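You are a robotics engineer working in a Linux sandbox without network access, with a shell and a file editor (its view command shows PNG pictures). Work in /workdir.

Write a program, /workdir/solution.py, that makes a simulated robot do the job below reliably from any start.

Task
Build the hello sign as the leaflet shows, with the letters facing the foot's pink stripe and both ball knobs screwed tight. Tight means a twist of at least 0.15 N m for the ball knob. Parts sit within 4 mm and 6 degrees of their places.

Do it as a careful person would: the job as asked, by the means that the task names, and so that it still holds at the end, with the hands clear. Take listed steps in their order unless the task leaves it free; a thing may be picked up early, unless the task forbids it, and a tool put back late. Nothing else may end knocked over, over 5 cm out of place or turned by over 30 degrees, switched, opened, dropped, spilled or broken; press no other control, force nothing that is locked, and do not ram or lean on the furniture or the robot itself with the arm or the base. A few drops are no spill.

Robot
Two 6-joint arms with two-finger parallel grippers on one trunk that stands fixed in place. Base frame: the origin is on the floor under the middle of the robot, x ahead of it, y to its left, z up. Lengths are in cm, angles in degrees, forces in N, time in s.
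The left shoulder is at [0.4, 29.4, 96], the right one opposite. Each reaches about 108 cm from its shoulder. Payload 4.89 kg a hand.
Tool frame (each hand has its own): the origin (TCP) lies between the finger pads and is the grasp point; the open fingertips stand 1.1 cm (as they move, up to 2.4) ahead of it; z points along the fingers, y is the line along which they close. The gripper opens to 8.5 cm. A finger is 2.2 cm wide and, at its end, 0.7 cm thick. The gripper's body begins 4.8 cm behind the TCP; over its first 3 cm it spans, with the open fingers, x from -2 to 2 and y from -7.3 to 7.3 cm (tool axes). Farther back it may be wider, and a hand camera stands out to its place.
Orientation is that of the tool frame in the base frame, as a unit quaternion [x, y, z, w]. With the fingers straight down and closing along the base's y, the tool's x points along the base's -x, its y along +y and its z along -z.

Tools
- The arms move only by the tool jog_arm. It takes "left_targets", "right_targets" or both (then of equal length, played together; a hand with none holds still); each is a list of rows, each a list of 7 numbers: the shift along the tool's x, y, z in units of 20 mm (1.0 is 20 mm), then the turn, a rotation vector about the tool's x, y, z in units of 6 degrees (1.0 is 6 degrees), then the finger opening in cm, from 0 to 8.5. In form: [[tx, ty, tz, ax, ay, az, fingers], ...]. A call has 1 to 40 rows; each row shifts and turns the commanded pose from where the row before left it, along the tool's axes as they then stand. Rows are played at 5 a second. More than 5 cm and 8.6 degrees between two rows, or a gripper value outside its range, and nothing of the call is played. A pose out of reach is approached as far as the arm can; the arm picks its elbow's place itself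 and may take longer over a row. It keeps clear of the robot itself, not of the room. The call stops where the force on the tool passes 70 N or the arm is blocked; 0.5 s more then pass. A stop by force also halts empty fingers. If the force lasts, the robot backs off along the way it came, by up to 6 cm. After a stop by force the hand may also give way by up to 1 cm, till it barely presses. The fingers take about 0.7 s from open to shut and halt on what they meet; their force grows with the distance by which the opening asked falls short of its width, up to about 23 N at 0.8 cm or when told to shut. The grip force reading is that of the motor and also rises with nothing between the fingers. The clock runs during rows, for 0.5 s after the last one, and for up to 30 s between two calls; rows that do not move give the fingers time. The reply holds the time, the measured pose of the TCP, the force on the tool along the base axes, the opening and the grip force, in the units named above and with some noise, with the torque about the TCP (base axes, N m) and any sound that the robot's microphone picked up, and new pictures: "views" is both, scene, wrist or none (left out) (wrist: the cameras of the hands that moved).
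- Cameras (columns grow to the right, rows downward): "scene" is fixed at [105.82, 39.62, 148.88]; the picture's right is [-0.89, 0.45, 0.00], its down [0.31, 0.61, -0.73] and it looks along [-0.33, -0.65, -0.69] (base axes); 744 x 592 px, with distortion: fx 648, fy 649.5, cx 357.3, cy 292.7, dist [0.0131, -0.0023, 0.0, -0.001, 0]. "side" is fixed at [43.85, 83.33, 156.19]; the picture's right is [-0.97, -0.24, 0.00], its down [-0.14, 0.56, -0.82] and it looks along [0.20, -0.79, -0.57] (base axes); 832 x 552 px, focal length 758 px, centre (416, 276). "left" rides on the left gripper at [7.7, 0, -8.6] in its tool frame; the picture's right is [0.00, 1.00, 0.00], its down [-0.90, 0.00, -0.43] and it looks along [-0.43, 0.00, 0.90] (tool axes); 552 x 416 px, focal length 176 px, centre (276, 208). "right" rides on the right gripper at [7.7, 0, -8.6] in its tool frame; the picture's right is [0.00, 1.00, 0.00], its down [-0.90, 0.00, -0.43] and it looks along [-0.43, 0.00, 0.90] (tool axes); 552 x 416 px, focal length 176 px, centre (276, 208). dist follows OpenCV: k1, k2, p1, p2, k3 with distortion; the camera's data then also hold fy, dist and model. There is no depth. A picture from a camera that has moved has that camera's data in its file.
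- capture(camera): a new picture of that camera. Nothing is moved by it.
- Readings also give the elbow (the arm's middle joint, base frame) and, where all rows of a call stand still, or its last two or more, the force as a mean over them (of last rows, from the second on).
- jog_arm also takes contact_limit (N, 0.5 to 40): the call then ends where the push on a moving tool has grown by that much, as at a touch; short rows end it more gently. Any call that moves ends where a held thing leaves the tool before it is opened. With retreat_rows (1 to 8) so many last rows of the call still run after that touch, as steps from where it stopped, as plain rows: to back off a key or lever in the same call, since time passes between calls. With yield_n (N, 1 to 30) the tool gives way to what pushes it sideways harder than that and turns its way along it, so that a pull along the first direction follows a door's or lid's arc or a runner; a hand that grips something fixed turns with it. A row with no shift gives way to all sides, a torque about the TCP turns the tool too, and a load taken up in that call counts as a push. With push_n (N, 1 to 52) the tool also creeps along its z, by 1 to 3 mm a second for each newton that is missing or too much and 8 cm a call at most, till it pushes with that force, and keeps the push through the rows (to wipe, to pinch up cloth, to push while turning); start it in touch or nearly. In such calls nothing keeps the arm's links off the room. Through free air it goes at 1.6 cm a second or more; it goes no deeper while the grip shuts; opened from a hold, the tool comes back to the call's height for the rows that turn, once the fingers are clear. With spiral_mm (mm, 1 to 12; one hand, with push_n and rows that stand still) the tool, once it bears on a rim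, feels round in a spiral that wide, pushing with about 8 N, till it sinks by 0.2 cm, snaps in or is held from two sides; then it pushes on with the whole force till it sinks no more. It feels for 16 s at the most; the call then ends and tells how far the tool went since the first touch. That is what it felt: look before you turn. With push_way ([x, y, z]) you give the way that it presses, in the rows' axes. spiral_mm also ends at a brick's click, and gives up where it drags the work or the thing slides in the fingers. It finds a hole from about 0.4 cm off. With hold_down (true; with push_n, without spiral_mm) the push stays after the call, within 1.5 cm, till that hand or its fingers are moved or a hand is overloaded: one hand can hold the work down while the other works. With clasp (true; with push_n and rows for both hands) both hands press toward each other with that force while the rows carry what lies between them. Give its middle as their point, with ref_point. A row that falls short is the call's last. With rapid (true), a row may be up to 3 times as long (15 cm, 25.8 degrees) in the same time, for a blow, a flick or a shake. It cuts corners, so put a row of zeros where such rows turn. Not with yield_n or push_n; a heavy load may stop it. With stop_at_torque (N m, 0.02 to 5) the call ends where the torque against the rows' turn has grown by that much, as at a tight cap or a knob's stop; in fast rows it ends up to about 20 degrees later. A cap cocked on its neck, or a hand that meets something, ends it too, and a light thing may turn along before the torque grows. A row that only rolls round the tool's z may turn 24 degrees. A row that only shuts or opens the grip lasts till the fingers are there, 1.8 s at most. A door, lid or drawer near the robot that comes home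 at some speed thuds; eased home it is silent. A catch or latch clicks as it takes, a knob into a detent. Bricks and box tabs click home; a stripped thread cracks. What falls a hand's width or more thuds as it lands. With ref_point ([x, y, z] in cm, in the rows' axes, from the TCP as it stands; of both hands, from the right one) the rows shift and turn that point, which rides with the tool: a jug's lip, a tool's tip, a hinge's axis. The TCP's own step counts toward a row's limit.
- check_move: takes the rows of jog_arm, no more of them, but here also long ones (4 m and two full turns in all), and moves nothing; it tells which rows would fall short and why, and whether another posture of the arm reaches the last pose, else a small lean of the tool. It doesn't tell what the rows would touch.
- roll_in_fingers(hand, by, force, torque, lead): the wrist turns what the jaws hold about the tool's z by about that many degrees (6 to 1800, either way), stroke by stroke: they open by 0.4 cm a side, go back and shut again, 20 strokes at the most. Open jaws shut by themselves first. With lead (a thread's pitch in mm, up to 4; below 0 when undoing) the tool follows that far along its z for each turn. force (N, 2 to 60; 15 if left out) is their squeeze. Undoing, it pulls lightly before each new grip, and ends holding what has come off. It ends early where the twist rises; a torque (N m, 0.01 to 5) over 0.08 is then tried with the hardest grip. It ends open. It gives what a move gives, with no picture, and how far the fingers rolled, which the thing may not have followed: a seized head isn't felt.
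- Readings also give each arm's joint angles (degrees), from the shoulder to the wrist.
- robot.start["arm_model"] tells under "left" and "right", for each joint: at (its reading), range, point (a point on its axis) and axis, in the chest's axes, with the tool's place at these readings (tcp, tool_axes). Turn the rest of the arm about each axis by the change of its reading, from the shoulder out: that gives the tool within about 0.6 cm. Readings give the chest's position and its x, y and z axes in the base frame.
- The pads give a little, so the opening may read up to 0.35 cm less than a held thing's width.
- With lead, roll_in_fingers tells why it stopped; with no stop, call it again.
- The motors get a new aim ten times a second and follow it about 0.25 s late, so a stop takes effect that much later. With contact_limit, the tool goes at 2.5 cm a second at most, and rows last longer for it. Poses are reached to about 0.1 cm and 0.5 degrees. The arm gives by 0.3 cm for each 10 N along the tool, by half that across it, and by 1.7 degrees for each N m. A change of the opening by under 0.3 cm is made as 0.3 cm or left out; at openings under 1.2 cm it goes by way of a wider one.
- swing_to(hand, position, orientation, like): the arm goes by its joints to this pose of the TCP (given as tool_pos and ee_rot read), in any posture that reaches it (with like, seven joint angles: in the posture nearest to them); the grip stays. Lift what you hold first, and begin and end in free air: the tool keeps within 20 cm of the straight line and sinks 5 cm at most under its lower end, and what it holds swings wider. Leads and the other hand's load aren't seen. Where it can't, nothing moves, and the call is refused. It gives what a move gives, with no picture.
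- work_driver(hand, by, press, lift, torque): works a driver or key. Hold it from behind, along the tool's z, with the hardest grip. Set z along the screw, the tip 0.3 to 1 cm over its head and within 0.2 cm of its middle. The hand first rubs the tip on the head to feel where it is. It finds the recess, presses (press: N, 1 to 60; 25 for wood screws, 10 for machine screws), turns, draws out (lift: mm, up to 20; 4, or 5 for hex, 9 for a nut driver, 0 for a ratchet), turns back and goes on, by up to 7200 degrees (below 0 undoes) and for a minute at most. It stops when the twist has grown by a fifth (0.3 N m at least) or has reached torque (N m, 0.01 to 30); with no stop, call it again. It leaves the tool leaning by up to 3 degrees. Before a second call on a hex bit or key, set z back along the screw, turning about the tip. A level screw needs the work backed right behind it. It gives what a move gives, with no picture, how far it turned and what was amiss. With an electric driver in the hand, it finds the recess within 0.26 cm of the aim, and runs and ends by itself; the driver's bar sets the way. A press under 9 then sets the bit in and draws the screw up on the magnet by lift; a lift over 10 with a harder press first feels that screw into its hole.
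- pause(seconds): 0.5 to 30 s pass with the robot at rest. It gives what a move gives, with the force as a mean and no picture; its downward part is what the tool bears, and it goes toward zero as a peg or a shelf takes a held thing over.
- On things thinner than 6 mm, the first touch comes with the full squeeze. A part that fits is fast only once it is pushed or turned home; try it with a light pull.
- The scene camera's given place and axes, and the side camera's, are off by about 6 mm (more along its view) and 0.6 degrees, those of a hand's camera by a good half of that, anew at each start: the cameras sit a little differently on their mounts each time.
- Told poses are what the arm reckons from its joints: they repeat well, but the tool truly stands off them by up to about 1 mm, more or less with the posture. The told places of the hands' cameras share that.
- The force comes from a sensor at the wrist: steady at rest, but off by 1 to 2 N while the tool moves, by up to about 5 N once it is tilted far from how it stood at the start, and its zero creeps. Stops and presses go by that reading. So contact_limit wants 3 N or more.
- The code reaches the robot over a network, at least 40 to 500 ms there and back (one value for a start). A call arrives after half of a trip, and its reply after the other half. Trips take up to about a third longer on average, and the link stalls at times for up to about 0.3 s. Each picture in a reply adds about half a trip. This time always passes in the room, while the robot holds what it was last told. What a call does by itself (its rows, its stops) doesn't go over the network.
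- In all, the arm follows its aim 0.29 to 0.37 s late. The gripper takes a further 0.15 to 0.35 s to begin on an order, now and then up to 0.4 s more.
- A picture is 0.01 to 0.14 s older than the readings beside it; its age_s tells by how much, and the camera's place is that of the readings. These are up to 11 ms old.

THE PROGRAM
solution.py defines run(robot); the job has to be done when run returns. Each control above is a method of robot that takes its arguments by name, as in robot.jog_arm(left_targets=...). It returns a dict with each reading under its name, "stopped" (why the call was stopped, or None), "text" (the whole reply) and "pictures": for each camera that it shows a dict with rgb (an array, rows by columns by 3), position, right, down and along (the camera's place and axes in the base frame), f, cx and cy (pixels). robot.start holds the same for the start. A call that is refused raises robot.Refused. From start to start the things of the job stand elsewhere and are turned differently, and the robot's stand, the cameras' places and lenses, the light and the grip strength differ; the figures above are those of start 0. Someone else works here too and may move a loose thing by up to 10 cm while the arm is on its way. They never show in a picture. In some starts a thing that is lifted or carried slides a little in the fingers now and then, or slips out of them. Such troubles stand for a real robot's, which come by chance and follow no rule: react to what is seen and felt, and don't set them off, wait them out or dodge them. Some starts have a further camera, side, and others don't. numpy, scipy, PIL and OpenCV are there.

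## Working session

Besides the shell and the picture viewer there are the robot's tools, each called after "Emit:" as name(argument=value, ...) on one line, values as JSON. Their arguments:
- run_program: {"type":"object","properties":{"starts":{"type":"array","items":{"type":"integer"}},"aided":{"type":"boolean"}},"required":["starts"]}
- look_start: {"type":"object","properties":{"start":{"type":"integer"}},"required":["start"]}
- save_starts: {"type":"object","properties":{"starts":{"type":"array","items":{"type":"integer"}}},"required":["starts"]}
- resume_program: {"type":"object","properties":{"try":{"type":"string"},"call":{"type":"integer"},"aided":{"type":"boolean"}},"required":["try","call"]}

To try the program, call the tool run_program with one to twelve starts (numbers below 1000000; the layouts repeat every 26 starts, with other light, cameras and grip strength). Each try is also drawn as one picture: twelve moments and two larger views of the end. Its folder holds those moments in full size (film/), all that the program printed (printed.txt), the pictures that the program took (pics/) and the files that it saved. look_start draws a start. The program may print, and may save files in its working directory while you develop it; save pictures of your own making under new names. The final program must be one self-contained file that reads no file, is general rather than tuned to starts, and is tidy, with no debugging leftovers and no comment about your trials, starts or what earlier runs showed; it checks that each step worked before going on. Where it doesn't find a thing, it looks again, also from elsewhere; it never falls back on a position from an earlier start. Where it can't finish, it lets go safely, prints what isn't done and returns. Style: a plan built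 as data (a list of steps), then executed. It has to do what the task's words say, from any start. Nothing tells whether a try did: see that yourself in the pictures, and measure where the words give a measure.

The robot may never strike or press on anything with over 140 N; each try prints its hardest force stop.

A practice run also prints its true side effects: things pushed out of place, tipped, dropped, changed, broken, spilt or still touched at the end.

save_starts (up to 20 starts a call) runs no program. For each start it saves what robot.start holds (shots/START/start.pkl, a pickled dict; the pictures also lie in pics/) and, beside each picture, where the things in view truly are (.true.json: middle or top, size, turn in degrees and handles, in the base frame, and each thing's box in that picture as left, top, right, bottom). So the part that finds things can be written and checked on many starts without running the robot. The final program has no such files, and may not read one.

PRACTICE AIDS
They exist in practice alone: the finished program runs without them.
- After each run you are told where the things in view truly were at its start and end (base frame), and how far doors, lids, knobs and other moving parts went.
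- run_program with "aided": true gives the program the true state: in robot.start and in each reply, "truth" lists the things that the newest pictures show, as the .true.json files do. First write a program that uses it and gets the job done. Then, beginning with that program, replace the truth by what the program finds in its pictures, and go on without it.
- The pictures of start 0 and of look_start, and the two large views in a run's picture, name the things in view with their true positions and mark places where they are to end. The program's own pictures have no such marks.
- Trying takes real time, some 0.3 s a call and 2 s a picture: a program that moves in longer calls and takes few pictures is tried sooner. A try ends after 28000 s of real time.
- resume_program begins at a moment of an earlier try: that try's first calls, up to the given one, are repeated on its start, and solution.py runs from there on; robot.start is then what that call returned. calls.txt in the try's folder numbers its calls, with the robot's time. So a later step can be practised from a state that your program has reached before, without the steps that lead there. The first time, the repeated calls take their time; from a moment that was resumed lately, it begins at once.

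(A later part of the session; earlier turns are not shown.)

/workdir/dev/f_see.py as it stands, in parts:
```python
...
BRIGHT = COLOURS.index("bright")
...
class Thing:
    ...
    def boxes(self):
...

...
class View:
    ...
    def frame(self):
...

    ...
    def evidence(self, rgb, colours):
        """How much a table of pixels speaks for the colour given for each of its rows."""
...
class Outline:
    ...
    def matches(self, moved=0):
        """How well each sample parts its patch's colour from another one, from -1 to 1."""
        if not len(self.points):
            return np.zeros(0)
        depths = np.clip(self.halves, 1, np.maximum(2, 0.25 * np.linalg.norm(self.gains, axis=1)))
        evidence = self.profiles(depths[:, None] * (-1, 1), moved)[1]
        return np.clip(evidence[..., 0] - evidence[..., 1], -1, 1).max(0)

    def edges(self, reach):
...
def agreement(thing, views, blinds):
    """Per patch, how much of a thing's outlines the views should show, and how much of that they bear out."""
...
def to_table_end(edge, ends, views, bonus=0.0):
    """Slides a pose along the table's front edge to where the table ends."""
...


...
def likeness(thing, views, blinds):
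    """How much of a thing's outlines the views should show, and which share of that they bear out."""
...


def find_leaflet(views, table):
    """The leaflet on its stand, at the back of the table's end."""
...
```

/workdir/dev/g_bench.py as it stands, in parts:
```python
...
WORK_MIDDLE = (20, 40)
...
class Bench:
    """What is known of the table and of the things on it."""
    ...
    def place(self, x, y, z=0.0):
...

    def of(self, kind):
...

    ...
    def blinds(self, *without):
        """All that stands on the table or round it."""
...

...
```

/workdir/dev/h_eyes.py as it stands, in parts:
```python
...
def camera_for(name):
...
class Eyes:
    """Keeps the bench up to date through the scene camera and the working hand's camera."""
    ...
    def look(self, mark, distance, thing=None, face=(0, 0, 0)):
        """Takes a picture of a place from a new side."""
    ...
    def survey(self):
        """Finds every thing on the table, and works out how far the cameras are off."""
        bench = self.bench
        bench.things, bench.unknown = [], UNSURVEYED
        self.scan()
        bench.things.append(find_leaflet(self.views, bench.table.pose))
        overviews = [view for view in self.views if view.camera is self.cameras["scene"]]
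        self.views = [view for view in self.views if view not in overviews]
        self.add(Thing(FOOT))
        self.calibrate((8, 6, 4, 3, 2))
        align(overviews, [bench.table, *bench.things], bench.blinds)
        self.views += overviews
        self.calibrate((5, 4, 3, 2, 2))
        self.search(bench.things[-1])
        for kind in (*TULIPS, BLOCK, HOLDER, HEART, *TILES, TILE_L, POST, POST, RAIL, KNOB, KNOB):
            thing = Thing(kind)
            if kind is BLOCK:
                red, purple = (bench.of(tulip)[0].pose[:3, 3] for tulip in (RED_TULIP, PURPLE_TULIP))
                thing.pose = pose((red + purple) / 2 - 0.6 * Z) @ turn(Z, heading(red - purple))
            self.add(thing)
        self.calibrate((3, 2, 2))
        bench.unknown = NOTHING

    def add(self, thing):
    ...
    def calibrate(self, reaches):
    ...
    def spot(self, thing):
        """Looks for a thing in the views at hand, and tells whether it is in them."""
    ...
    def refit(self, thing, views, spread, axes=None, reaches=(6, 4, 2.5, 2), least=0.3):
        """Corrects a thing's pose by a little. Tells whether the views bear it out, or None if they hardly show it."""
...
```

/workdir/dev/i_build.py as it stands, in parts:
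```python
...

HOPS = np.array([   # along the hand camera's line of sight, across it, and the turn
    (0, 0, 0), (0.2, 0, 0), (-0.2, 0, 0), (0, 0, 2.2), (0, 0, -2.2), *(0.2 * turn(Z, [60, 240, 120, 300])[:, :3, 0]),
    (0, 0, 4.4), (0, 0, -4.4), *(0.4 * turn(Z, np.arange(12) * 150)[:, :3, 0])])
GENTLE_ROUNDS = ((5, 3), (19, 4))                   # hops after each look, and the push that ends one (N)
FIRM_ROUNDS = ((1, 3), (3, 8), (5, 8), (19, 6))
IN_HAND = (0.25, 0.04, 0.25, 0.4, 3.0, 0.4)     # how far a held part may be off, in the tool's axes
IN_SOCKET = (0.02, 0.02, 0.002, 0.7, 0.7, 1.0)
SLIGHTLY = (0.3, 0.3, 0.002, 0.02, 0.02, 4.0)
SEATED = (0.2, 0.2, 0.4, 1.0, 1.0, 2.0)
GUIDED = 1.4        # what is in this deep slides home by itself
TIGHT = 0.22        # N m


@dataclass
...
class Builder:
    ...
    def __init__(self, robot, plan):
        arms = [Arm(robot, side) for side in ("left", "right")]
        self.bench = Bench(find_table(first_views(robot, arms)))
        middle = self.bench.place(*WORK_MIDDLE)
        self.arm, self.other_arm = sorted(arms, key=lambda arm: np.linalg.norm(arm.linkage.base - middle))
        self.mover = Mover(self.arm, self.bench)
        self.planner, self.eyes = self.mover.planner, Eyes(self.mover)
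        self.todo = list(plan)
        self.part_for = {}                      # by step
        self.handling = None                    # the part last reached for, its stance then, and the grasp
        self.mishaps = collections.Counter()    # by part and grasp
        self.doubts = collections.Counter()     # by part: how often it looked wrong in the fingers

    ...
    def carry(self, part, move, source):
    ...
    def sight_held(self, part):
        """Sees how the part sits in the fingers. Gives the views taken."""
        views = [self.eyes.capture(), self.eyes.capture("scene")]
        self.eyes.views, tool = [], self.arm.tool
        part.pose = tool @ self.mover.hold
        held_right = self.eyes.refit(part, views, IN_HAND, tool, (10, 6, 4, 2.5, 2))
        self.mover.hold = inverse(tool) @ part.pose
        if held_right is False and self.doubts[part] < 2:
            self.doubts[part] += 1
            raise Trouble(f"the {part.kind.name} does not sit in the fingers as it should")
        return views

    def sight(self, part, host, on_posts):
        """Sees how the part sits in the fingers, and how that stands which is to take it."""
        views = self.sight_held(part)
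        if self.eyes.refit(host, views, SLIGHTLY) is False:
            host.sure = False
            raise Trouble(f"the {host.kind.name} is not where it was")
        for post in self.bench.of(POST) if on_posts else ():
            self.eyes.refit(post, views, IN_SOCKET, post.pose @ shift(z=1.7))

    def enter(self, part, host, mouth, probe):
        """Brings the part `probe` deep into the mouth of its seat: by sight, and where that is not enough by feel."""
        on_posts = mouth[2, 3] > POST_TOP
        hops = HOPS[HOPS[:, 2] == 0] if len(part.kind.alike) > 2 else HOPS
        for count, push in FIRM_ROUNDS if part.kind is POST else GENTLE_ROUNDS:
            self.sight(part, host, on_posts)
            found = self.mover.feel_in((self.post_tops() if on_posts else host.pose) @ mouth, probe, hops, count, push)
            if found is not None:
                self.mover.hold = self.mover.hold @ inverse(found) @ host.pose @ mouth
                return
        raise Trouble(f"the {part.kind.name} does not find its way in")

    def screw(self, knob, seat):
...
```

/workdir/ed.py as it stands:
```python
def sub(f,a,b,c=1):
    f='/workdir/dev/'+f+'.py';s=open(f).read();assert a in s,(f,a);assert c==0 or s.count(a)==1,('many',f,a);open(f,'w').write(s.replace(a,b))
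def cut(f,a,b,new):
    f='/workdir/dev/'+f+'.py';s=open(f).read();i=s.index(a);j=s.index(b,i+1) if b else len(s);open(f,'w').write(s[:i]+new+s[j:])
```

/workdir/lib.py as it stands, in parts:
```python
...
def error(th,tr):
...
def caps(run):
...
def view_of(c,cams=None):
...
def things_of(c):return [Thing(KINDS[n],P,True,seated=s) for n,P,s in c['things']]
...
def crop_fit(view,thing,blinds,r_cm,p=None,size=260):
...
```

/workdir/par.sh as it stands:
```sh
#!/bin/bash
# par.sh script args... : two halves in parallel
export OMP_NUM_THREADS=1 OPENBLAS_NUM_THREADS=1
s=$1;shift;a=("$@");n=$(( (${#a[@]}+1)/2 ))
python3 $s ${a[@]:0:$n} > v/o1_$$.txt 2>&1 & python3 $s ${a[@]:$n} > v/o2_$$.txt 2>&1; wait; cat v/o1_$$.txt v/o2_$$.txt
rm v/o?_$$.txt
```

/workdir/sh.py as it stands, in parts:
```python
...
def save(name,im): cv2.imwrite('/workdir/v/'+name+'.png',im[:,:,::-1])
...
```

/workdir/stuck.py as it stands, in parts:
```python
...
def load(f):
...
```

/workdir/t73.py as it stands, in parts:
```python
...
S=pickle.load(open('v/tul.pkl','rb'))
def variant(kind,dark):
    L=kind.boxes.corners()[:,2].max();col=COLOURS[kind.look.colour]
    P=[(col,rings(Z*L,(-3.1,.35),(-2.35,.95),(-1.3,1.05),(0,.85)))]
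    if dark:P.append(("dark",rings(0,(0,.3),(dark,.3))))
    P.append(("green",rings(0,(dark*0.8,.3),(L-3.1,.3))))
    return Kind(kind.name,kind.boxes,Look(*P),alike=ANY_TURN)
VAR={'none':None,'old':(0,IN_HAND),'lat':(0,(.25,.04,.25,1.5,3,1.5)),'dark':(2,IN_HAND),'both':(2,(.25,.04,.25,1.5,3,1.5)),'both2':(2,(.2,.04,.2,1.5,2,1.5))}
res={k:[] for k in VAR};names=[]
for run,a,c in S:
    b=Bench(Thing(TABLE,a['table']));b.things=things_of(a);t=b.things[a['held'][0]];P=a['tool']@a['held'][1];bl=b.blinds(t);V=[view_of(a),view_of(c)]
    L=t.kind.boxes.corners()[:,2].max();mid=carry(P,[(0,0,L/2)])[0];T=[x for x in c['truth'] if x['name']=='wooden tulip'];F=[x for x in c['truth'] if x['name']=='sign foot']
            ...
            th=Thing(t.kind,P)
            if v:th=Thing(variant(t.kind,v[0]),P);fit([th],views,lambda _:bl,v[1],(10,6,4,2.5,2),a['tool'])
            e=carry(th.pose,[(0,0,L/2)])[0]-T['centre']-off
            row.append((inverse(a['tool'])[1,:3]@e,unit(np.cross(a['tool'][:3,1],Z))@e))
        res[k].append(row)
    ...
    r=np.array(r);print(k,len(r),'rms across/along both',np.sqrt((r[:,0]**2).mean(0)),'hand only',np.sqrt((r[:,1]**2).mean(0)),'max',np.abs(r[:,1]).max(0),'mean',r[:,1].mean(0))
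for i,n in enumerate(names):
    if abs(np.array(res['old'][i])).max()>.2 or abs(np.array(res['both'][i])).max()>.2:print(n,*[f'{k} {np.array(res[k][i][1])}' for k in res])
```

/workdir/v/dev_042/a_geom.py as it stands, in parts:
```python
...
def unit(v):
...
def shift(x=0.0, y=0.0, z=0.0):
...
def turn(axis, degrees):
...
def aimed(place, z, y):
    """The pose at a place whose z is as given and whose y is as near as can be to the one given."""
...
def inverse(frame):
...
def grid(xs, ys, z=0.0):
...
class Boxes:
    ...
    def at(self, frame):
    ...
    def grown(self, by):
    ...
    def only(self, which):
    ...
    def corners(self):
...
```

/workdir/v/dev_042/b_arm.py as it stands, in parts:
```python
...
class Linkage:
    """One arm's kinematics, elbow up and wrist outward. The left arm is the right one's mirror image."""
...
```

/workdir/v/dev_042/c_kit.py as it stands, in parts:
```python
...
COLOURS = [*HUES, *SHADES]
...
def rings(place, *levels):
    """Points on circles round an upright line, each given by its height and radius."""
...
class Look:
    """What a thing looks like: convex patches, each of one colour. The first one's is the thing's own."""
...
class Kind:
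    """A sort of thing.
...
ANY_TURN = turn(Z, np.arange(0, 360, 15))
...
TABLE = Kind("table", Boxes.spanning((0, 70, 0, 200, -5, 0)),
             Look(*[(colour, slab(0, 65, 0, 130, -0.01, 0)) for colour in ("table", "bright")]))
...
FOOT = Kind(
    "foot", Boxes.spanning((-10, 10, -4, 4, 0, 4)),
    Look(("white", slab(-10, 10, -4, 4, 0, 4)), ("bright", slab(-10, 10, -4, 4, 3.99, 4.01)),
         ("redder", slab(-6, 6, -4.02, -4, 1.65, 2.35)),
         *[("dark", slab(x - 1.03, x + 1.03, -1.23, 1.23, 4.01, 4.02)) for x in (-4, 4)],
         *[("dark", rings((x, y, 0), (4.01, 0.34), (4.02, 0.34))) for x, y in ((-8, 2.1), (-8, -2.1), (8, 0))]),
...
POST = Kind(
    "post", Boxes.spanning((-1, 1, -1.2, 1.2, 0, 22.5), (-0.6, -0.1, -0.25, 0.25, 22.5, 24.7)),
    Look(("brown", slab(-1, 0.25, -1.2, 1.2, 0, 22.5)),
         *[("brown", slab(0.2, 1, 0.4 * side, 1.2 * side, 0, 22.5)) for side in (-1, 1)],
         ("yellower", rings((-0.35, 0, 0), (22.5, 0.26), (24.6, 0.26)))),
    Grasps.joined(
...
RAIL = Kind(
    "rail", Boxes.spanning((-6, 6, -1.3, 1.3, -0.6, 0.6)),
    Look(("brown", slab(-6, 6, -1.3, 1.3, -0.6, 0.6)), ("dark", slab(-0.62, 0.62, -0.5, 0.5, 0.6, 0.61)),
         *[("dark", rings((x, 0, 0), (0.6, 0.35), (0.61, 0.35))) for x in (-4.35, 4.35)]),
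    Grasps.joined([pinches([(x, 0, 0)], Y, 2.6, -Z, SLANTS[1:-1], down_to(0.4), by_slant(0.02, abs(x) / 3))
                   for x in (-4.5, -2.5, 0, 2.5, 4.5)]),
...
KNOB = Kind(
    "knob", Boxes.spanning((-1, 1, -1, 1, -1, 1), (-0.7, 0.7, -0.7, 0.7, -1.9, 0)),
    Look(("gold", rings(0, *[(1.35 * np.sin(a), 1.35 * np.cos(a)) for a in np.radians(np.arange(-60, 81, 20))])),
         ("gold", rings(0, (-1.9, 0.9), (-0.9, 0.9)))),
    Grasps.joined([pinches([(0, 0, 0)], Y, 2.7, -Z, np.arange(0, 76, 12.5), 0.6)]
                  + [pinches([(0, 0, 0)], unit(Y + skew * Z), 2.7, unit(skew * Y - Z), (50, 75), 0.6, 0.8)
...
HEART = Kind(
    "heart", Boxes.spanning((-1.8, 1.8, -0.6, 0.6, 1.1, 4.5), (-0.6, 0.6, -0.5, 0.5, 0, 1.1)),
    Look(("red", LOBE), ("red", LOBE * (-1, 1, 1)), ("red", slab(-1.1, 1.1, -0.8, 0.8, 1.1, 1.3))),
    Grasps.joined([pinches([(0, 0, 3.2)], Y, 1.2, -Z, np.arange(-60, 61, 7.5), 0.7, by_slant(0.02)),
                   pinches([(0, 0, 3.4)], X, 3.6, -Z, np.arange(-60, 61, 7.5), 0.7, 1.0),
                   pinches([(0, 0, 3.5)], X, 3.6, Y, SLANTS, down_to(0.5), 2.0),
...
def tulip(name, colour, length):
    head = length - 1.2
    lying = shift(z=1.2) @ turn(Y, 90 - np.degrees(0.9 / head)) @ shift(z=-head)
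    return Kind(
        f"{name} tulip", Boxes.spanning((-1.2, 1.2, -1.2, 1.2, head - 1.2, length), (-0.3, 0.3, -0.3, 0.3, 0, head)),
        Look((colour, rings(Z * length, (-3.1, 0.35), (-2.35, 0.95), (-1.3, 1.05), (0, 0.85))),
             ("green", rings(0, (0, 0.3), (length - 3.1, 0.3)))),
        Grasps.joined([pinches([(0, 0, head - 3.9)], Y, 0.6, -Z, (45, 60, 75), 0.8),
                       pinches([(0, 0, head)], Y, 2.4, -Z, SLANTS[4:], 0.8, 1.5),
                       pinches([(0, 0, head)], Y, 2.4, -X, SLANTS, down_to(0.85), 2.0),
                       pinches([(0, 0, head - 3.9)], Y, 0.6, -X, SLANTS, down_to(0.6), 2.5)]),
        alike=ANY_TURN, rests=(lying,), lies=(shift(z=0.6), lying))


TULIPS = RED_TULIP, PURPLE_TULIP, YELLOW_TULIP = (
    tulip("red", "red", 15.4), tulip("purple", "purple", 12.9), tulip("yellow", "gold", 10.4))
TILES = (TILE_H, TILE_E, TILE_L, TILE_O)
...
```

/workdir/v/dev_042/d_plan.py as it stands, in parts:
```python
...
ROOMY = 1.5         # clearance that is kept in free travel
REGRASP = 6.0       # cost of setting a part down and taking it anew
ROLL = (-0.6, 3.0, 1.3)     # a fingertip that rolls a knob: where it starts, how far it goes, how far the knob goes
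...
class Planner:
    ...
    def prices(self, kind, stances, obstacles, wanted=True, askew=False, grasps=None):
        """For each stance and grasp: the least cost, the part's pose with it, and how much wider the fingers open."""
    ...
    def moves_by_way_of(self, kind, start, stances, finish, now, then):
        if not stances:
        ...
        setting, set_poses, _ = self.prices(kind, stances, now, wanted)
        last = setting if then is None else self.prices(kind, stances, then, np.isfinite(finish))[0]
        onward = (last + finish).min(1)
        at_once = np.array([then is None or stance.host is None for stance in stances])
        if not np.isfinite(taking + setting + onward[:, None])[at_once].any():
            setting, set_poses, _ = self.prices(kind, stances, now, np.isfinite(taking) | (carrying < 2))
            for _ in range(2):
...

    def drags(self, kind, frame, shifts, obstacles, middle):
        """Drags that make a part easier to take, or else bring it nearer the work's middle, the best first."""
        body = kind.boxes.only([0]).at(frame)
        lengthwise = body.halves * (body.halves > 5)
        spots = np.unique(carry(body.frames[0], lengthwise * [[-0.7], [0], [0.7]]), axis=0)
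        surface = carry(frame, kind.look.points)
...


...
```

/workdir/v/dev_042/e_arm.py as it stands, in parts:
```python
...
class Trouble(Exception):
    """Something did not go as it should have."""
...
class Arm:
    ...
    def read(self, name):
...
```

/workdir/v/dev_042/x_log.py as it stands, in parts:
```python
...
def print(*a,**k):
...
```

```bash
cd /workdir && python3 - <<'E'
s=open('t73.py').read()
s=s.replace("VAR={","VAR={'w1':(2,(.25,.04,.1,1.5,3,1.5),1),'w2':(2,(.25,.04,.05,1.5,2,1.5),1),")
s=s.replace("(10,6,4,2.5,2),a['tool'])","(10,6,4,2.5,2),aimed(a['tool'][:3,3],Z,a['tool'][:3,1]) if len(v)>2 else a['tool'])")
s=s.replace("row.append((inverse(a['tool'])[1,:3]@e,unit(np.cross(a['tool'][:3,1],Z))@e))","w=unit((P[:3,3]-V[0].frame[:3,3])*(1,1,0));row.append((np.cross(Z,w)@e,w@e,e[2]))")
s=s[:s.index("for i,n in enumerate(names)")]+"""for i,n in enumerate(names):
    if abs(np.array(res['old'][i])).max()>.25 or abs(np.array(res['w1'][i])).max()>.25:print(n[0][2:],n[1],n[2][:3],*[f'{k} {np.array(res[k][i][1][1:])}' for k in ('none','old','both','w1','w2')])
"""
open('t73.py','w').write(s)
E
python3 t73.py
```

```text
w1 37 rms across/along both [0.07 0.11 0.12] hand only [0.06 0.17 0.11] max [0.15 0.39 0.29] mean [-0.02  0.11  0.07]
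w2 37 rms across/along both [0.06 0.14 0.12] hand only [0.06 0.19 0.12] max [0.13 0.44 0.3 ] mean [-0.01  0.14  0.07]
none 37 rms across/along both [0.09 0.19 0.11] hand only [0.09 0.19 0.11] max [0.26 0.49 0.28] mean [-0.02  0.1   0.06]
old 37 rms across/along both [0.07 0.14 0.13] hand only [0.07 0.2  0.12] max [0.2  0.39 0.27] mean [-0.01  0.14  0.08]
lat 37 rms across/along both [0.06 0.14 0.13] hand only [0.06 0.2  0.12] max [0.14 0.48 0.27] mean [-0.01  0.15  0.08]
dark 37 rms across/along both [0.07 0.11 0.13] hand only [0.07 0.18 0.12] max [0.2  0.47 0.27] mean [-0.02  0.1   0.08]
both 37 rms across/along both [0.07 0.11 0.13] hand only [0.06 0.19 0.11] max [0.14 0.56 0.26] mean [-0.02  0.11  0.08]
both2 37 rms across/along both [0.06 0.14 0.12] hand only [0.06 0.19 0.11] max [0.15 0.46 0.27] mean [-0.02  0.13  0.08]
2_start1 557 red none [0.08 0.28] old [0.05 0.21] both [0.04 0.21] w1 [-0.02  0.27] w2 [-0.02  0.28]
2_start17 552 pur none [0.41 0.01] old [0.37 0.  ] both [0.11 0.05] w1 [0.14 0.  ] w2 [0.42 0.01]
3_start11 462 yel none [ 0.31 -0.11] old [ 0.34 -0.03] both [ 0.33 -0.04] w1 [ 0.39 -0.09] w2 [ 0.4 -0.1]
3_start11 588 red none [-0.29  0.27] old [-0.04  0.27] both [-0.04  0.26] w1 [-0.06  0.29] w2 [-0.06  0.3 ]
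3_start11 612 pur none [0.38 0.04] old [0.38 0.03] both [0.24 0.06] w1 [0.27 0.04] w2 [0.28 0.04]
3_start12 536 yel none [0.2  0.11] old [0.39 0.15] both [0.11 0.12] w1 [0.11 0.1 ] w2 [0.15 0.1 ]
3_start12 581 yel none [0.49 0.11] old [0.39 0.03] both [ 0.56 -0.03] w1 [0.36 0.07] w2 [0.32 0.09]
3_start12 603 yel none [-0.12 -0.11] old [0.26 0.17] both [0.14 0.11] w1 [ 0.09 -0.06] w2 [ 0.1  -0.08]
3_start12 616 yel none [0.31 0.19] old [0.35 0.21] both [0.21 0.18] w1 [0.1  0.14] w2 [0.28 0.18]
3_start12 727 pur none [0.2  0.12] old [0.27 0.09] both [0.37 0.1 ] w1 [0.34 0.12] w2 [0.29 0.12]
3_start17 588 pur none [ 0.38 -0.03] old [ 0.32 -0.01] both [ 0.36 -0.01] w1 [ 0.39 -0.03] w2 [ 0.44 -0.02]
3_start6 479 yel none [ 0.1  -0.02] old [0.19 0.07] both [0.2  0.07] w1 [0.26 0.02] w2 [ 0.28 -0.  ]
```

```bash
cd /workdir && python3 - <<'E'
s=open('t73.py').read()
a=s.index("def variant");b=s.index("res={")
s=s[:a]+'''def variant(kind,dark):
    dark,tip=dark;L=kind.boxes.corners()[:,2].max();col=COLOURS[kind.look.colour]
    P=[(col,rings(Z*L,(-3.1,.35),(-2.35,.95),(-1.3,1.05),(0,.85)))]
    T={0:[(0,.3)],1:[(0,.08),(.1,.22),(.3,.3)],2:[(0,.1),(.5,.3)]}[tip]
    if dark:P.append(("dark",rings(0,*T,(dark,.3))));P.append(("green",rings(0,(dark*0.8,.3),(L-3.1,.3))))
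    else:P.append(("green",rings(0,*T,(L-3.1,.3))))
    return Kind(kind.name,kind.boxes,Look(*P),alike=ANY_TURN)
B=(.25,.04,.25,1.5,3,1.5);Wd=(.25,.04,.12,1.5,3,1.5)
VAR={'none':None,'old':((0,0),IN_HAND),'both':((2,0),B),'w1':((2,1),Wd,1),'w2':((2,2),Wd,1),'t1':((2,1),B),'t2':((2,2),B),'g1':((0,1),B),'d1':((1,1),B),'d4':((4,1),B)}
'''+s[b:]
s=s[:s.index("for i,n in enumerate(names)")]
open('t73.py','w').write(s)
E
python3 t73.py
```

```text
none 37 rms across/along both [0.09 0.19 0.11] hand only [0.09 0.19 0.11] max [0.26 0.49 0.28] mean [-0.02  0.1   0.06]
old 37 rms across/along both [0.07 0.14 0.13] hand only [0.07 0.2  0.12] max [0.2  0.39 0.27] mean [-0.01  0.14  0.08]
both 37 rms across/along both [0.07 0.11 0.13] hand only [0.06 0.19 0.11] max [0.14 0.56 0.26] mean [-0.02  0.11  0.08]
w1 37 rms across/along both [0.06 0.14 0.11] hand only [0.06 0.18 0.11] max [0.14 0.42 0.27] mean [-0.01  0.1   0.07]
w2 37 rms across/along both [0.06 0.14 0.11] hand only [0.06 0.2  0.11] max [0.14 0.46 0.27] mean [-0.02  0.11  0.07]
t1 37 rms across/along both [0.06 0.14 0.11] hand only [0.06 0.19 0.11] max [0.14 0.53 0.26] mean [-0.02  0.1   0.07]
t2 37 rms across/along both [0.06 0.14 0.12] hand only [0.06 0.2  0.12] max [0.14 0.5  0.27] mean [-0.02  0.1   0.07]
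g1 37 rms across/along both [0.06 0.14 0.12] hand only [0.06 0.19 0.11] max [0.14 0.5  0.27] mean [-0.01  0.11  0.08]
d1 37 rms across/along both [0.06 0.13 0.11] hand only [0.06 0.17 0.11] max [0.14 0.51 0.27] mean [-0.02  0.09  0.07]
d4 37 rms across/along both [0.06 0.12 0.11] hand only [0.06 0.17 0.11] max [0.14 0.55 0.26] mean [-0.02  0.08  0.07]
```

```bash
cd /workdir && cat > e2.py <<'E'
from ed import *
sub('c_kit','''             ("green", rings(0, (0, 0.3), (length - 3.1, 0.3)))),''','''             ("dark", rings(0, (0, 0.08), (0.1, 0.22), (0.3, 0.3), (4, 0.3))),
             ("green", rings(0, (3.2, 0.3), (length - 3.1, 0.3)))),''')
cut('i_build','HOPS = np.array([','IN_SOCKET =','''HOPS = np.array([   # along the hand camera's line of sight, across it, and the turn
    (0, 0, 0), (0.2, 0, 0), (-0.2, 0, 0), (0, 0, 2.2), (0, 0, -2.2), *(0.2 * turn(Z, [60, 240, 120, 300])[:, :3, 0]),
    (0, 0, 4.4), (0, 0, -4.4), *(0.4 * turn(Z, np.arange(12) * 150)[:, :3, 0])])
STEM_HOPS = np.array(sorted(grid(0.2 * np.arange(-4, 5), (0, 0.17, -0.17)).reshape(-1, 3),
                            key=lambda hop: np.hypot((hop[0] - 0.05) / 3, hop[1])))
FEELING = {         # the hops; how many are made after each look, and the push that ends one (N)
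    POST: (HOPS, [(1, 3), (3, 8), (5, 8), (19, 6)]),
    KNOB: (HOPS[HOPS[:, 2] == 0], [(5, 3), (19, 4)]),
    **dict.fromkeys((*TILES, RAIL, HEART), (HOPS, [(5, 3), (19, 4)])),
    **dict.fromkeys(TULIPS, (STEM_HOPS, [(5, 3), (10, 3), (19, 4)]))}
IN_HAND = (0.25, 0.04, 0.25, 0.4, 3.0, 0.4)     # how far a held part may be off, in the tool's axes
STEM_IN_HAND = (0.25, 0.04, 0.25, 1.5, 3.0, 1.5)
''')
sub('i_build','''        hops = HOPS[HOPS[:, 2] == 0] if len(part.kind.alike) > 2 else HOPS
        for count, push in FIRM_ROUNDS if part.kind is POST else GENTLE_ROUNDS:
''','''        hops, rounds = FEELING[part.kind]
        for count, push in rounds:
''')
sub('i_build','''        held_right = self.eyes.refit(part, views, IN_HAND, tool, (10, 6, 4, 2.5, 2))''','''        spread = STEM_IN_HAND if part.kind in TULIPS else IN_HAND
        held_right = self.eyes.refit(part, views, spread, tool, (10, 6, 4, 2.5, 2))''')
# margin for put-aside
sub('d_plan','''        last = setting if then is None else self.prices(kind, stances, then, np.isfinite(finish))[0]
''','''        last = setting
        if then is not None:
            last, amply = (self.prices(kind, stances, then.grown(by), np.isfinite(finish))[0] for by in (0, LEEWAY))
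            last = last + REGRASP * np.isinf(amply)
''')
sub('d_plan','''REGRASP = 6.0 ''','''LEEWAY = (2.5, 2.5, 0)      # how far a part that is put aside may come to lie from its place
REGRASP = 6.0 ''')
# tulips are dragged lengthwise by the stem
sub('d_plan','''        body = kind.boxes.only([0]).at(frame)
        lengthwise = body.halves * (body.halves > 5)
''','''        if kind in TULIPS:      # sideways, it would roll out from under the fingertip
            shifts = shifts[np.abs(unit(shifts) @ frame[:3, 2]) > 0.9]
        body = kind.boxes.only([kind.boxes.halves.max(1).argmax()]).at(frame)
        lengthwise = body.halves * (body.halves > 4)
''')
E
python3 e2.py; python3 lg.py 43_12 720 735 | cut -c1-170; python3 lg.py 43_6 | head -8; cat t60.py
```

```text
== ns/043_start12
720 capture scene capture<glance
REFIT 720 check_bench purple tulip True like 136 0.99 moved 0.02 0.3 | [0.03 0.11 -0. ] yaw -98 tilt 86/85 -> [-0.02 0.12 -0. ] yaw -98 tilt 86/85
CARRY 720 purple tulip last cost 4.3 g 17 2.4 slants 41 45 wider 0.0 to [74.15 -10.48 74.6 ]
721 line<take<carry 3 {cl: 8} 1624.0 [84.45, -19.61, 76.87] [2.2, 2.9, 0.1] 3.52
722 stay<grip<take<carry 3 1625.7 [84.45, -19.6, 76.87] [2.1, 2.6, 0.1] 2.4
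723 line<lift<carry 1 1626.5 [84.43, -19.6, 77.84] [1.6, 3.0, -0.2] 2.4
724 follow<go<travel<carry 7 1628.8 [87.59, -12.34, 87.86] [0.9, 1.6, -0.4] 2.4
725 follow<go<travel<carry 10 1631.4 [78.25, -2.4, 94.67] [-0.5, -0.2, 1.7] 2.4
726 follow<go<travel<carry 6 1633.3 [74.22, -8.79, 91.58] [-2.0, -0.5, 2.6] 2.4
727 capture right capture<sight_held
728 capture scene capture<sight_held
REFIT 728 sight_held purple tulip True like 105 0.95 moved 0.08 0.3 | [-0.07 -0.11 0.12] yaw -147 tilt 0/1 -> [-0.03 -0.14 0.11] yaw -147 tilt 0/1
REFIT 728 sight foot False like 279 0.19 moved 0.00 0.0 | [0.07 0.09 -0. ] yaw -0 tilt 0/0 -> [0.07 0.09 -0. ] yaw -0 tilt 0/0
PRINT 728 plug in the purple tulip: the foot is not where it was.
729 line<lift<free_hand<do 1 1634.4 [74.22, -8.85, 92.65] [-1.6, -0.7, 3.1] 2.4
730 follow<go<travel<free_hand<do 5 1636.5 [78.22, -9.84, 92.57] [-2.3, -0.6, 2.3] 2.4
731 follow<go<travel<free_hand<do 4 1637.9 [80.76, -10.28, 92.51] [-1.0, -0.9, 1.4] 2.4
732 follow<go<travel<free_hand<do 13 1641.2 [82.37, -15.92, 109.71] [1.2, 2.3, 0.0] 2.4
733 follow<go<travel<free_hand<do 15 1644.9 [74.88, -28.62, 77.98] [1.7, 2.0, 0.7] 2.4
734 line<lower<set_down<put<free_hand 5 {cl: 3.5} 1646.9 [74.93, -28.67, 76.85] [1.0, 2.0, 0.8] 2.4 stopped in row 5 TOUCH
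735 stay<grip<release<set_down<put 3 1648.5 [74.93, -28.67, 76.85] [1.1, 1.9, 0.8] 3.55
== uns/043_start6
FIND 35 foot 9 lead 0 NONE
DOUBT 106 ['knob']
PRINT 646 plug in the red tulip: the red tulip cannot be taken.
FIND 650 red tulip 2 lead 28 like 51 0.88 [93.44 -11.41 88.8 ] [1.64 2.79 7.5 ] yaw 98 tilt 0/86
FIND 686 red tulip 2 lead 27 like 51 0.86 [93.8 -11.32 88.8 ] [1.6 2.78 7.5 ] yaw 46 tilt 0/86
PRINT 825 plug in the red tulip: the red tulip cannot be taken.
PRINT 933 FINAL post 0.11/1/0, post 0.05/2/0, O 0.08/0/0, L 0.08/1/0, L 0.08/1/0, E 0.08/1/0, H 0.08/1/0, rail 0.00/1/0, knob 0.05/0/0, knob 0.09/0/0, heart 0.05/3/0, yellow 0.23/0/0, red 0.14/0/1, purple 0.14/0/0
exec(open('lib.py').read())
# t60.py RUN_START kindname x y z r n0 n1 : crops around a place
run,r=sys.argv[1],float(sys.argv[5]);p=np.array(list(map(float,sys.argv[2:5])));a,b=int(sys.argv[6]),int(sys.argv[7])
ims=[]
for c in caps('/workdir/runs/'+run):
    if a<=c['n']<=b:
        v=view_of(c)
        if v.project(p[None])[2][0]:ims.append(crop(v,p,r,320)[0])
sh.save('a',sh.grid(ims[:12],4))
```

```bash
cd /workdir && cat > t74.py <<'E'
exec(open('lib.py').read())
ims=[]
C={c['n']:c for c in caps('/workdir/runs/043_start12')}
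for n in (727,728):
    c=C[n];b=Bench(Thing(TABLE,c['table']));b.things=things_of(c);t=b.of(FOOT)[0];v=view_of(c)
    if c['held']:b.things[c['held'][0]].pose=c['tool']@c['held'][1]
    ims.append(crop_fit(v,t,b.blinds(t),13,None,480));print(agreement(t,[v],b.blinds(t)))
C=caps('/workdir/runs/043_start6');L=C[20];b=Bench(Thing(TABLE,L['table']));b.things=things_of(L);t=b.of(FOOT)[0]
for c in C[:12:2]:
    v=view_of(c);v.camera.error=[x for x in C[14:60] if x['cam']==c['cam']][0]['error'];ims.append(crop_fit(v,t,b.blinds(t),13,None,480));print(agreement(t,[v],b.blinds(t)).round(0)[:,:3].T.ravel())
sh.save('a',sh.grid(ims,4))
E
python3 t74.py; grep -E "FIND.*foot" runs/04[123]*/log.txt | cut -c6-75 | awk '{print $1,$2,$4,$6,$8,$9}' | tr '\n' ';'
```

```text
[[ 76.94  82.33   0.     3.06  11.86   1.08   0.     6.49]
 [ 32.15 -20.38   0.     3.06  10.27   1.08   0.     6.49]]
[[ 47.72  39.4    0.     0.     6.28   0.     0.     3.81]
 [ 35.03 -22.75   0.     0.     4.2    0.     0.     3.81]]
[74. 43. 85. 74.  8.  5.]
[43. 33. 64. 63. 47. 47.]
[94. 90. 98. 86.  0.  0.]
[57. 11. 95. 93.  0.  0.]
[39. 18. 81. 80. 45. 45.]
[ 81.  60. 110. 110.  42.  41.]
041_start14/log.txt:FIND 32 9 44 1316 0.60;041_start14/log.txt:FIND 32 12 103 1791 0.85;041_start22/log.txt:FIND 31 9 39 1681 0.47;041_start22/log.txt:FIND 31 12 137 2360 0.89;041_start8/log.txt:FIND 32 9 122 1298 0.79;041_start8/log.txt:FIND 32 12 186 2079 0.83;041_start8/log.txt:FIND 54 2 102 492 0.88;042_start1/log.txt:FIND 35 9 170 1828 0.95;042_start1/log.txt:FIND 35 12 153 2475 0.91;042_start14/log.txt:FIND 32 9 15 1403 0.46;042_start14/log.txt:FIND 32 12 120 1867 0.83;042_start16/log.txt:FIND 32 9 83 1623 0.74;042_start16/log.txt:FIND 32 12 112 2302 0.81;042_start17/log.txt:FIND 34 9 54 1668 0.48;042_start17/log.txt:FIND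 34 12 140 2493 0.88;042_start9/log.txt:FIND 35 9 0 1543 0.32;042_start9/log.txt:FIND 35 12 118 2164 0.86;043_start11/log.txt:FIND 32 9 159 1800 0.84;043_start11/log.txt:FIND 32 12 160 2507 0.86;043_start12/log.txt:FIND 33 9 0 1542 0.45;043_start12/log.txt:FIND 33 12 96 1960 0.75;043_start12/log.txt:FIND 740 2 30 340 0.58;043_start13/log.txt:FIND 34 9 68 1677 0.65;043_start13/log.txt:FIND 34 12 153 2236 0.82;043_start17/log.txt:FIND 32 9 56 1670 0.47;043_start17/log.txt:FIND 32 12 140 2495 0.88;043_start2/log.txt:FIND 35 9 102 1246 0.77;043_start2/log.txt:FIND 35 12 83 1906 0.83;043_start6/log.txt:FIND 35 9 0  ;043_start6/log.txt:FIND 39 11 44 2180 0.46;043_start6/log.txt:FIND 39 14 129 2756 0.84;
```

View /workdir/v/a.png

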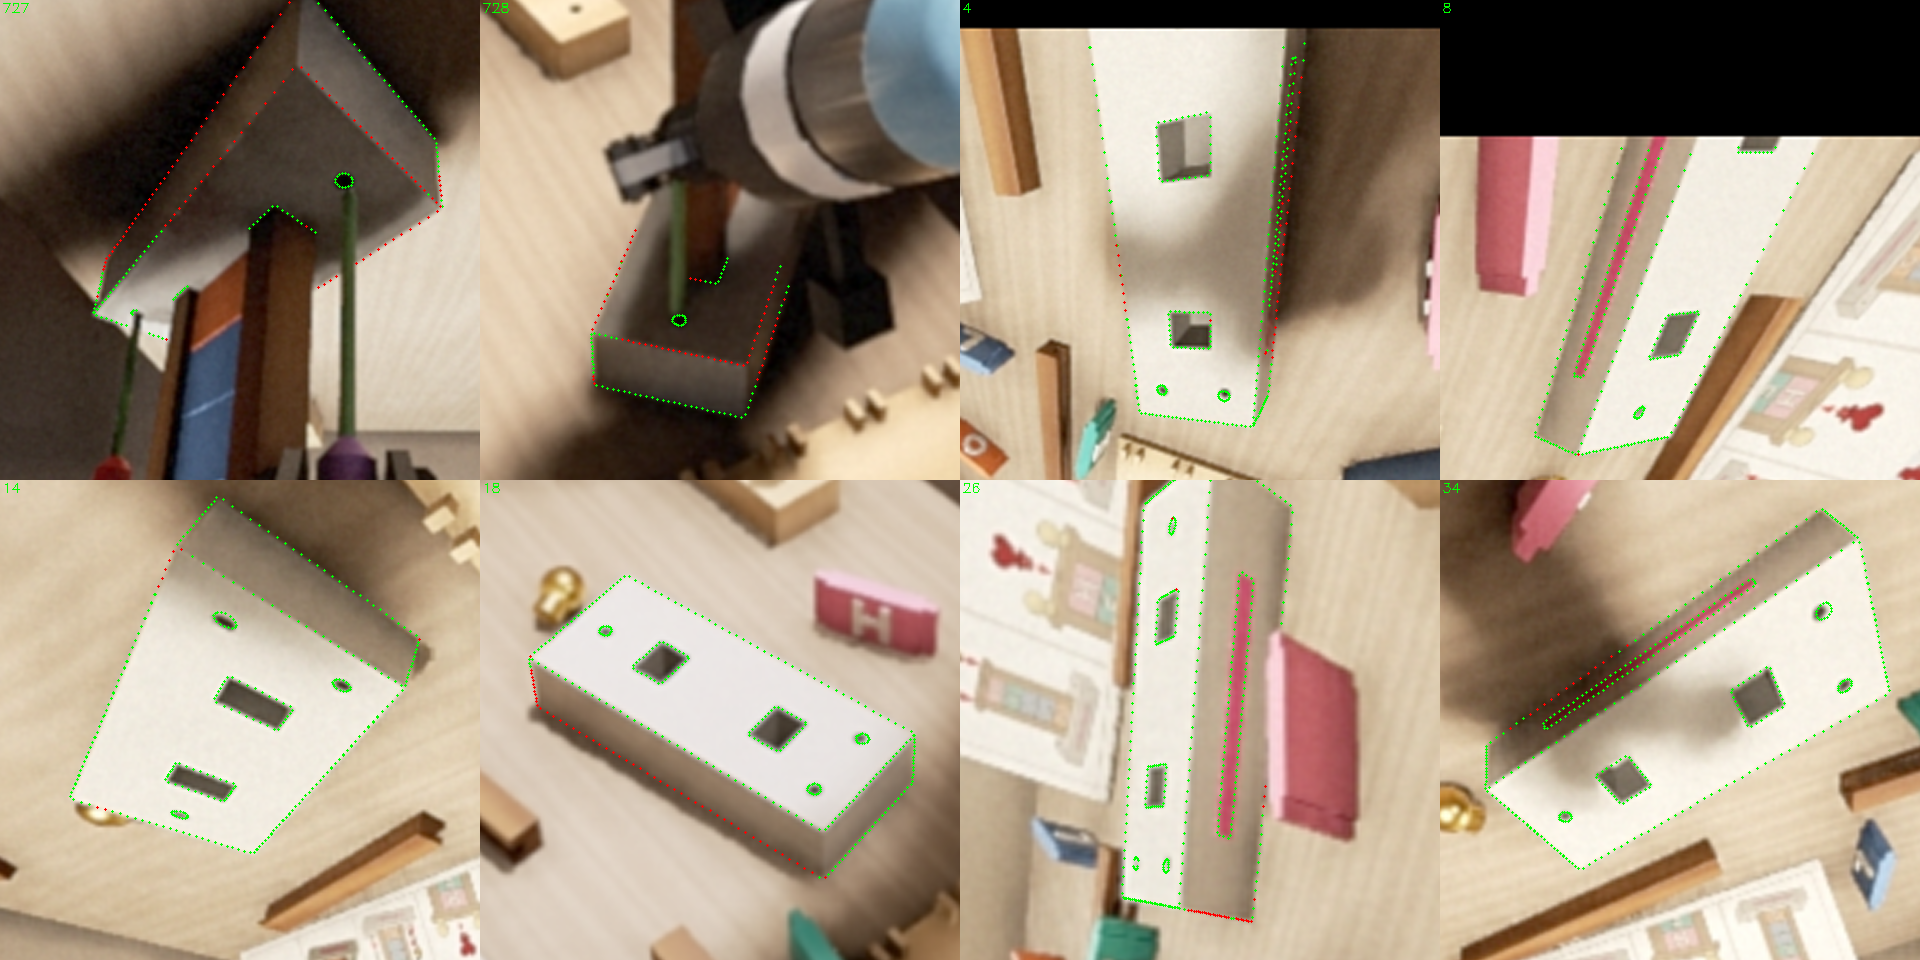

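```bash
cd /workdir && cat > e2.py <<'E'
from ed import *
sub('f_see','''        return np.clip(evidence[..., 0] - evidence[..., 1], -1, 1).max(0)
''','''        steps = np.clip(evidence[..., 0] - evidence[..., 1], -1, 1).max(0)
        return np.where(self.colours == BRIGHT, np.maximum(steps, -0.5 * steps), steps)     # a top may be in shadow
''')
sub('i_build','''                return
        raise Trouble(f"the {part.kind.name} does not find its way in")''','''                return
        host.sure = False
        raise Trouble(f"the {part.kind.name} does not find its way in")''')
E
python3 e2.py
cat > t46.py <<'E'
exec(open('lib.py').read())
import os
# survey replay on real runs
PRE=int(os.environ.get('PRE',0))
for run in sys.argv[1:]:
    C=caps('/workdir/runs/'+run)[:12];cams={c['cam']:camera_for(c['cam']) for c in C};V=[view_of(c,cams) for c in C];t0=time.time()
    tr=list({(t['name'],tuple(t['centre'])):t for c in C for t in c['truth']}.values())
    e=Eyes.__new__(Eyes);e.bench=b=Bench(Thing(TABLE,C[0]['table']));e.cameras=cams;k=[0]
    def look(*a):e.views=list(V)
    e.look=look;e.capture=lambda *a:None;info={}
    _f0=globals().setdefault('_f0',find)
    def find(kind,views,*a,**kw):
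        t,l=_f0(kind,views,*a,**kw);info['last']=(l,likeness(t,views,a[1])[1] if t else 0);return t,l
    def search(thing):
        if thing.kind is FOOT and thing.pose is None:
            e.spot(thing);s0=info['last'][1];thing.pose=None
            if PRE:e.calibrate((8,6,4,3))
            e0=cams[C[0]['cam']].error*[1,1,1,57,57,57];e.spot(thing);print(run,'foot %.2f %.2f'%(s0,info['last'][1]),e0,end=' ')
        if not e.spot(thing):print('NONE',thing.kind.name);thing.pose=shift(z=-100)
        thing.info=info['last']
    e.search=search
    if PRE:e.add=lambda t:(search(t),b.things.append(t)) if t.kind is FOOT else 1/0
    try:e.survey()
    except Exception:
        if not PRE:raise
    print(cams[C[0]['cam']].error*[1,1,1,57,57,57])
    if not PRE:print(' '.join(f"{t.kind.name.replace('letter ','')[:3]}:{t.info[0]:.0f}/{t.info[1]:.2f}/{np.abs(x[0]).max():.1f}" for t in b.things[1:] for x in [error(t,tr)] if x))
E
PRE=1 ./par.sh t46.py 041_start22 041_start8 042_start14 042_start17 042_start9 043_start12 043_start6 043_start13 043_start11 042_start1
```

```text
041_start22 foot 0.52 0.86 [-0.2  -0.35 -0.48  0.24  0.16 -0.38] [-0.2  -0.17 -0.9   0.25  0.22 -0.13]
041_start8 foot 0.83 0.83 [-0.14 -0.3   0.23 -0.24  0.27 -0.02] [-0.07 -0.26  0.07 -0.25  0.17  0.11]
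042_start14 foot 0.50 0.85 [-0.26 -0.39  0.1  -0.08 -0.2   0.02] [-0.31 -0.3  -0.03 -0.01 -0.06  0.16]
042_start17 foot 0.52 0.84 [-0.05 -0.12  0.29 -0.56 -0.29 -0.28] [-0.15  0.19  0.28 -0.3  -0.17 -0.3 ]
042_start9 foot 0.38 0.56 [-0.08  0.02 -1.18  0.02  0.24  0.02] [ 0.06  0.03 -1.04  0.05  0.05 -0.01]
043_start12 foot 0.49 0.73 [-0.07 -0.28  0.46 -0.72  0.11  0.12] [-0.02  0.13  0.22 -0.41 -0.01 -0.01]
043_start6 foot 0.00 0.54 [ 0.16 -1.05 -0.12 -0.49  0.04 -0.23] [ 0.16 -0.27 -0.53  0.14 -0.13  0.02]
043_start13 foot 0.68 0.70 [ 0.1  -0.81  0.01 -0.34  0.03 -0.37] [ 0.09 -0.3  -0.22  0.17  0.06 -0.45]
043_start11 foot 0.86 0.91 [ 0.05 -0.14  0.04 -0.23  0.18 -0.32] [ 0.1   0.   -0.05 -0.1   0.15 -0.3 ]
042_start1 foot 0.95 0.95 [ 0.11 -0.06 -0.03  0.   -0.01 -0.06] [ 0.02  0.07 -0.12  0.1   0.03  0.09]
```

```bash
cd /workdir && cat > e2.py <<'E'
from ed import *
sub('h_eyes','''        self.add(Thing(FOOT))
''','''        self.calibrate((8, 6, 4, 3))
        self.add(Thing(FOOT))
''')
sub('i_build','''        middle = self.bench.place(*WORK_MIDDLE)
        self.arm, self.other_arm = sorted(arms, key=lambda arm: np.linalg.norm(arm.linkage.base - middle))
''','''        near_end = self.bench.place(20, 28)
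        self.arm, self.other_arm = sorted(arms, key=lambda arm: np.linalg.norm(arm.linkage.base - near_end))
''')
E
python3 e2.py
python3 - <<'E'
exec(open('/workdir/lib.py').read())
W=pickle.load(open('/workdir/v/worlds.pkl','rb'))
for i in range(26):
    st=pickle.load(open(f'/workdir/shots/{i}/start.pkl','rb'));T=W[i][0];out=[]
    for y in (40,28):
        p=carry(T,[(20,y,0)])[0];out.append(np.linalg.norm(Linkage('left',st).base-p)-np.linalg.norm(Linkage('right',st).base-p))
    print(i,np.round(out),end='; ')
E
./par.sh t46.py 042_start9 043_start6 043_start12 042_start17
```

```text
0 [22. 32.]; 1 [22. 32.]; 2 [27. 37.]; 3 [27. 37.]; 4 [16. 26.]; 5 [-44. -34.]; 6 [23. 33.]; 7 [25. 34.]; 8 [16. 26.]; 9 [23. 33.]; 10 [21. 30.]; 11 [27. 37.]; 12 [18. 29.]; 13 [23. 33.]; 14 [16. 26.]; 15 [23. 33.]; 16 [18. 29.]; 17 [18. 29.]; 18 [62. 69.]; 19 [23. 33.]; 20 [22. 32.]; 21 [-46. -36.]; 22 [-44. -34.]; 23 [22. 32.]; 24 [16. 26.]; 25 [18. 29.]; 042_start9 foot 0.56 0.56 [-0.08  0.02 -1.18  0.02  0.24  0.02] [ 0.06  0.03 -1.03  0.07  0.05  0.  ]
foo:118/0.88/0.1 red:99/0.77/0.1 pur:77/0.65/0.1 yel:106/0.70/0.1 tul:450/0.93/0.1 til:456/0.77/0.1 hea:52/0.89/0.1 H:41/0.85/0.2 E:26/0.87/0.1 L:22/0.92/0.2 O:69/0.87/0.2 L:25/0.75/0.1 pos:6/0.95/0.2 pos:14/0.81/0.2 rai:81/0.98/0.1 kno:32/0.93/0.1 kno:7/0.82/0.6
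043_start6 foot 0.54 0.54 [ 0.16 -1.05 -0.12 -0.49  0.04 -0.23] [ 0.19 -0.27 -0.51  0.15 -0.16 -0.03]
foo:74/0.71/0.1 red:49/0.45/0.1 pur:26/0.48/0.1 yel:59/0.49/0.1 tul:314/0.69/0.1 til:381/0.75/0.0 hea:16/0.57/0.1 H:24/0.56/0.2 E:25/0.70/0.0 L:32/0.84/0.0 O:34/0.76/0.0 L:32/0.58/0.1 pos:2/0.84/0.1 pos:17/0.72/0.2 rai:53/0.74/0.1 kno:11/0.71/0.0 kno:21/0.80/0.1
043_start12 foot 0.73 0.73 [-0.07 -0.28  0.46 -0.72  0.11  0.12] [-0.01  0.11  0.22 -0.43 -0.02  0.  ]
foo:96/0.80/0.1 red:113/0.71/0.1 pur:94/0.60/0.1 yel:78/0.66/0.0 tul:378/0.86/0.1 til:501/0.80/0.1 hea:39/0.82/0.1 H:76/0.93/0.1 E:27/0.82/0.1 L:11/0.80/0.2 O:58/0.82/0.1 L:12/0.82/0.0 pos:12/0.92/0.1 pos:10/0.85/0.2 rai:98/0.94/0.1 kno:22/0.95/0.1 kno:2/0.76/0.3
042_start17 foot 0.84 0.84 [-0.05 -0.12  0.29 -0.56 -0.29 -0.28] [-0.14  0.19  0.27 -0.29 -0.17 -0.32]
foo:140/0.89/0.0 red:77/0.70/0.1 pur:87/0.84/0.2 yel:49/0.77/0.0 tul:308/0.88/0.0 til:563/0.82/0.0 hea:33/0.83/0.0 H:38/0.85/0.0 E:23/0.84/0.0 L:0/0.96/0.2 O:66/0.83/0.0 L:18/0.79/0.1 pos:8/0.91/0.0 pos:23/0.80/0.0 rai:222/0.88/0.0 kno:2/0.83/0.5 kno:7/0.74/0.7
```

```bash
cd /workdir && grep TABLE runs/043_start6/log.txt; grep FIND runs/043_start6/log.txt | sed -n 3,19p | awk '{for(i=1;i<=NF;i++)if($i=="like")printf "%s ",$(i+2)}'; echo; cat > t75.py <<'E'
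exec(open('lib.py').read())
run='043_start6'
C=caps('/workdir/runs/'+run);L=C[20];C=C[:12];cams={c['cam']:camera_for(c['cam']) for c in C};V=[view_of(c,cams) for c in C]
b=Bench(Thing(TABLE,L['table']));things=things_of(L)
for name,c in cams.items():c.error=[x for x in caps('/workdir/runs/'+run)[14:60] if x['cam']==name][0]['error']
b.things=things
for name in cams:
    v=[x for x in V if x.camera is cams[name]];print(name,cams[name].error*[1,1,1,57,57,57],[round(likeness(t,v,b.blinds(t))[1],2) for t in things])
E
python3 t75.py
```

```text
TABLE [ 55.48 -63.36  74.  ] -0.06314052558047535 [array([ 0.22, -0.27, -0.51,  0.17, -0.19, -0.07]), array([-0.38,  0.25, -1.42, -0.52, -0.2 ,  0.2 ])]
0.84 0.72 0.72 0.71 0.85 0.68 0.89 0.88 0.83 0.88 0.79 0.89 0.96 0.83 0.96 0.97 0.93 
right [ 0.22 -0.27 -0.51  0.17 -0.19 -0.07] [np.float64(0.66), np.float64(0.89), np.float64(0.92), np.float64(0.94), np.float64(0.94), np.float64(0.92), np.float64(0.86), np.float64(0.9), np.float64(0.91), np.float64(0.84), np.float64(0.86), np.float64(0.85), np.float64(0.03), np.float64(0.96), np.float64(0.8), np.float64(0.95), np.float64(0.97), np.float64(0.9)]
scene [-0.38  0.25 -1.42 -0.52 -0.2   0.2 ] [np.float64(0.76), np.float64(0.73), np.float64(0.86), np.float64(0.89), np.float64(0.81), np.float64(0.93), np.float64(0.74), np.float64(0.87), np.float64(0.85), np.float64(0.83), np.float64(0.87), np.float64(0.72), np.float64(0.01), np.float64(0.96), np.float64(0.88), np.float64(0.98), np.float64(0.91), np.float64(0.92)]
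```

```bash
cd /workdir && cat > t76.py <<'E'
exec(open('lib.py').read())
for run in sys.argv[1:]:
  C=caps('/workdir/runs/'+run);ref=[x for x in C[14:60] if x['cam']==C[0]['cam']][0]['error'];C=C[:12];print(run,'ref',ref*[1,1,1,57,57,57])
  for mode in ('pre','prereset'):
    cams={c['cam']:camera_for(c['cam']) for c in C};V=[view_of(c,cams) for c in C];h=cams[C[0]['cam']]
    e=Eyes.__new__(Eyes);e.bench=b=Bench(Thing(TABLE,C[0]['table']));e.cameras=cams;e.views=V
    b.table.pose=to_table_end(b.table.pose,np.arange(-40,8,.5),V);b.things.append(find_leaflet(V,b.table.pose));e.views=[v for v in V if v.camera is h]
    e.calibrate((8,6,4,3));f=Thing(FOOT);e.spot(f);b.things.append(f)
    if mode=='prereset':h.error=np.zeros(6)
    for r in ((8,6,4,3,2),(5,4,3,2,2),(8,6,4,3,2)):
        e.calibrate(r);print('  ',mode,h.error*[1,1,1,57,57,57],'%.2f'%likeness(f,e.views,b.blinds(f))[1])
E
./par.sh t76.py 043_start6 043_start13
```

```text
043_start6 ref [ 0.22 -0.27 -0.51  0.17 -0.19 -0.07]
   pre [ 0.18 -0.27 -0.53  0.12 -0.15 -0.  ] 0.89
   pre [ 0.18 -0.28 -0.53  0.12 -0.15 -0.01] 0.89
   pre [ 0.17 -0.27 -0.53  0.13 -0.15 -0.  ] 0.89
   prereset [ 0.17 -0.27 -0.53  0.13 -0.15 -0.  ] 0.89
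   prereset [ 0.18 -0.28 -0.53  0.12 -0.15 -0.01] 0.89
   prereset [ 0.17 -0.27 -0.53  0.13 -0.15 -0.  ] 0.89
043_start13 ref [ 0.08 -0.3  -0.21  0.18  0.07 -0.46]
   pre [ 0.09 -0.3  -0.22  0.17  0.06 -0.46] 0.89
   pre [ 0.09 -0.3  -0.22  0.17  0.06 -0.46] 0.89
   pre [ 0.09 -0.3  -0.22  0.17  0.06 -0.46] 0.89
   prereset [ 0.09 -0.3  -0.22  0.17  0.06 -0.46] 0.89
   prereset [ 0.09 -0.3  -0.22  0.17  0.06 -0.46] 0.89
   prereset [ 0.09 -0.3  -0.22  0.17  0.06 -0.46] 0.89
```

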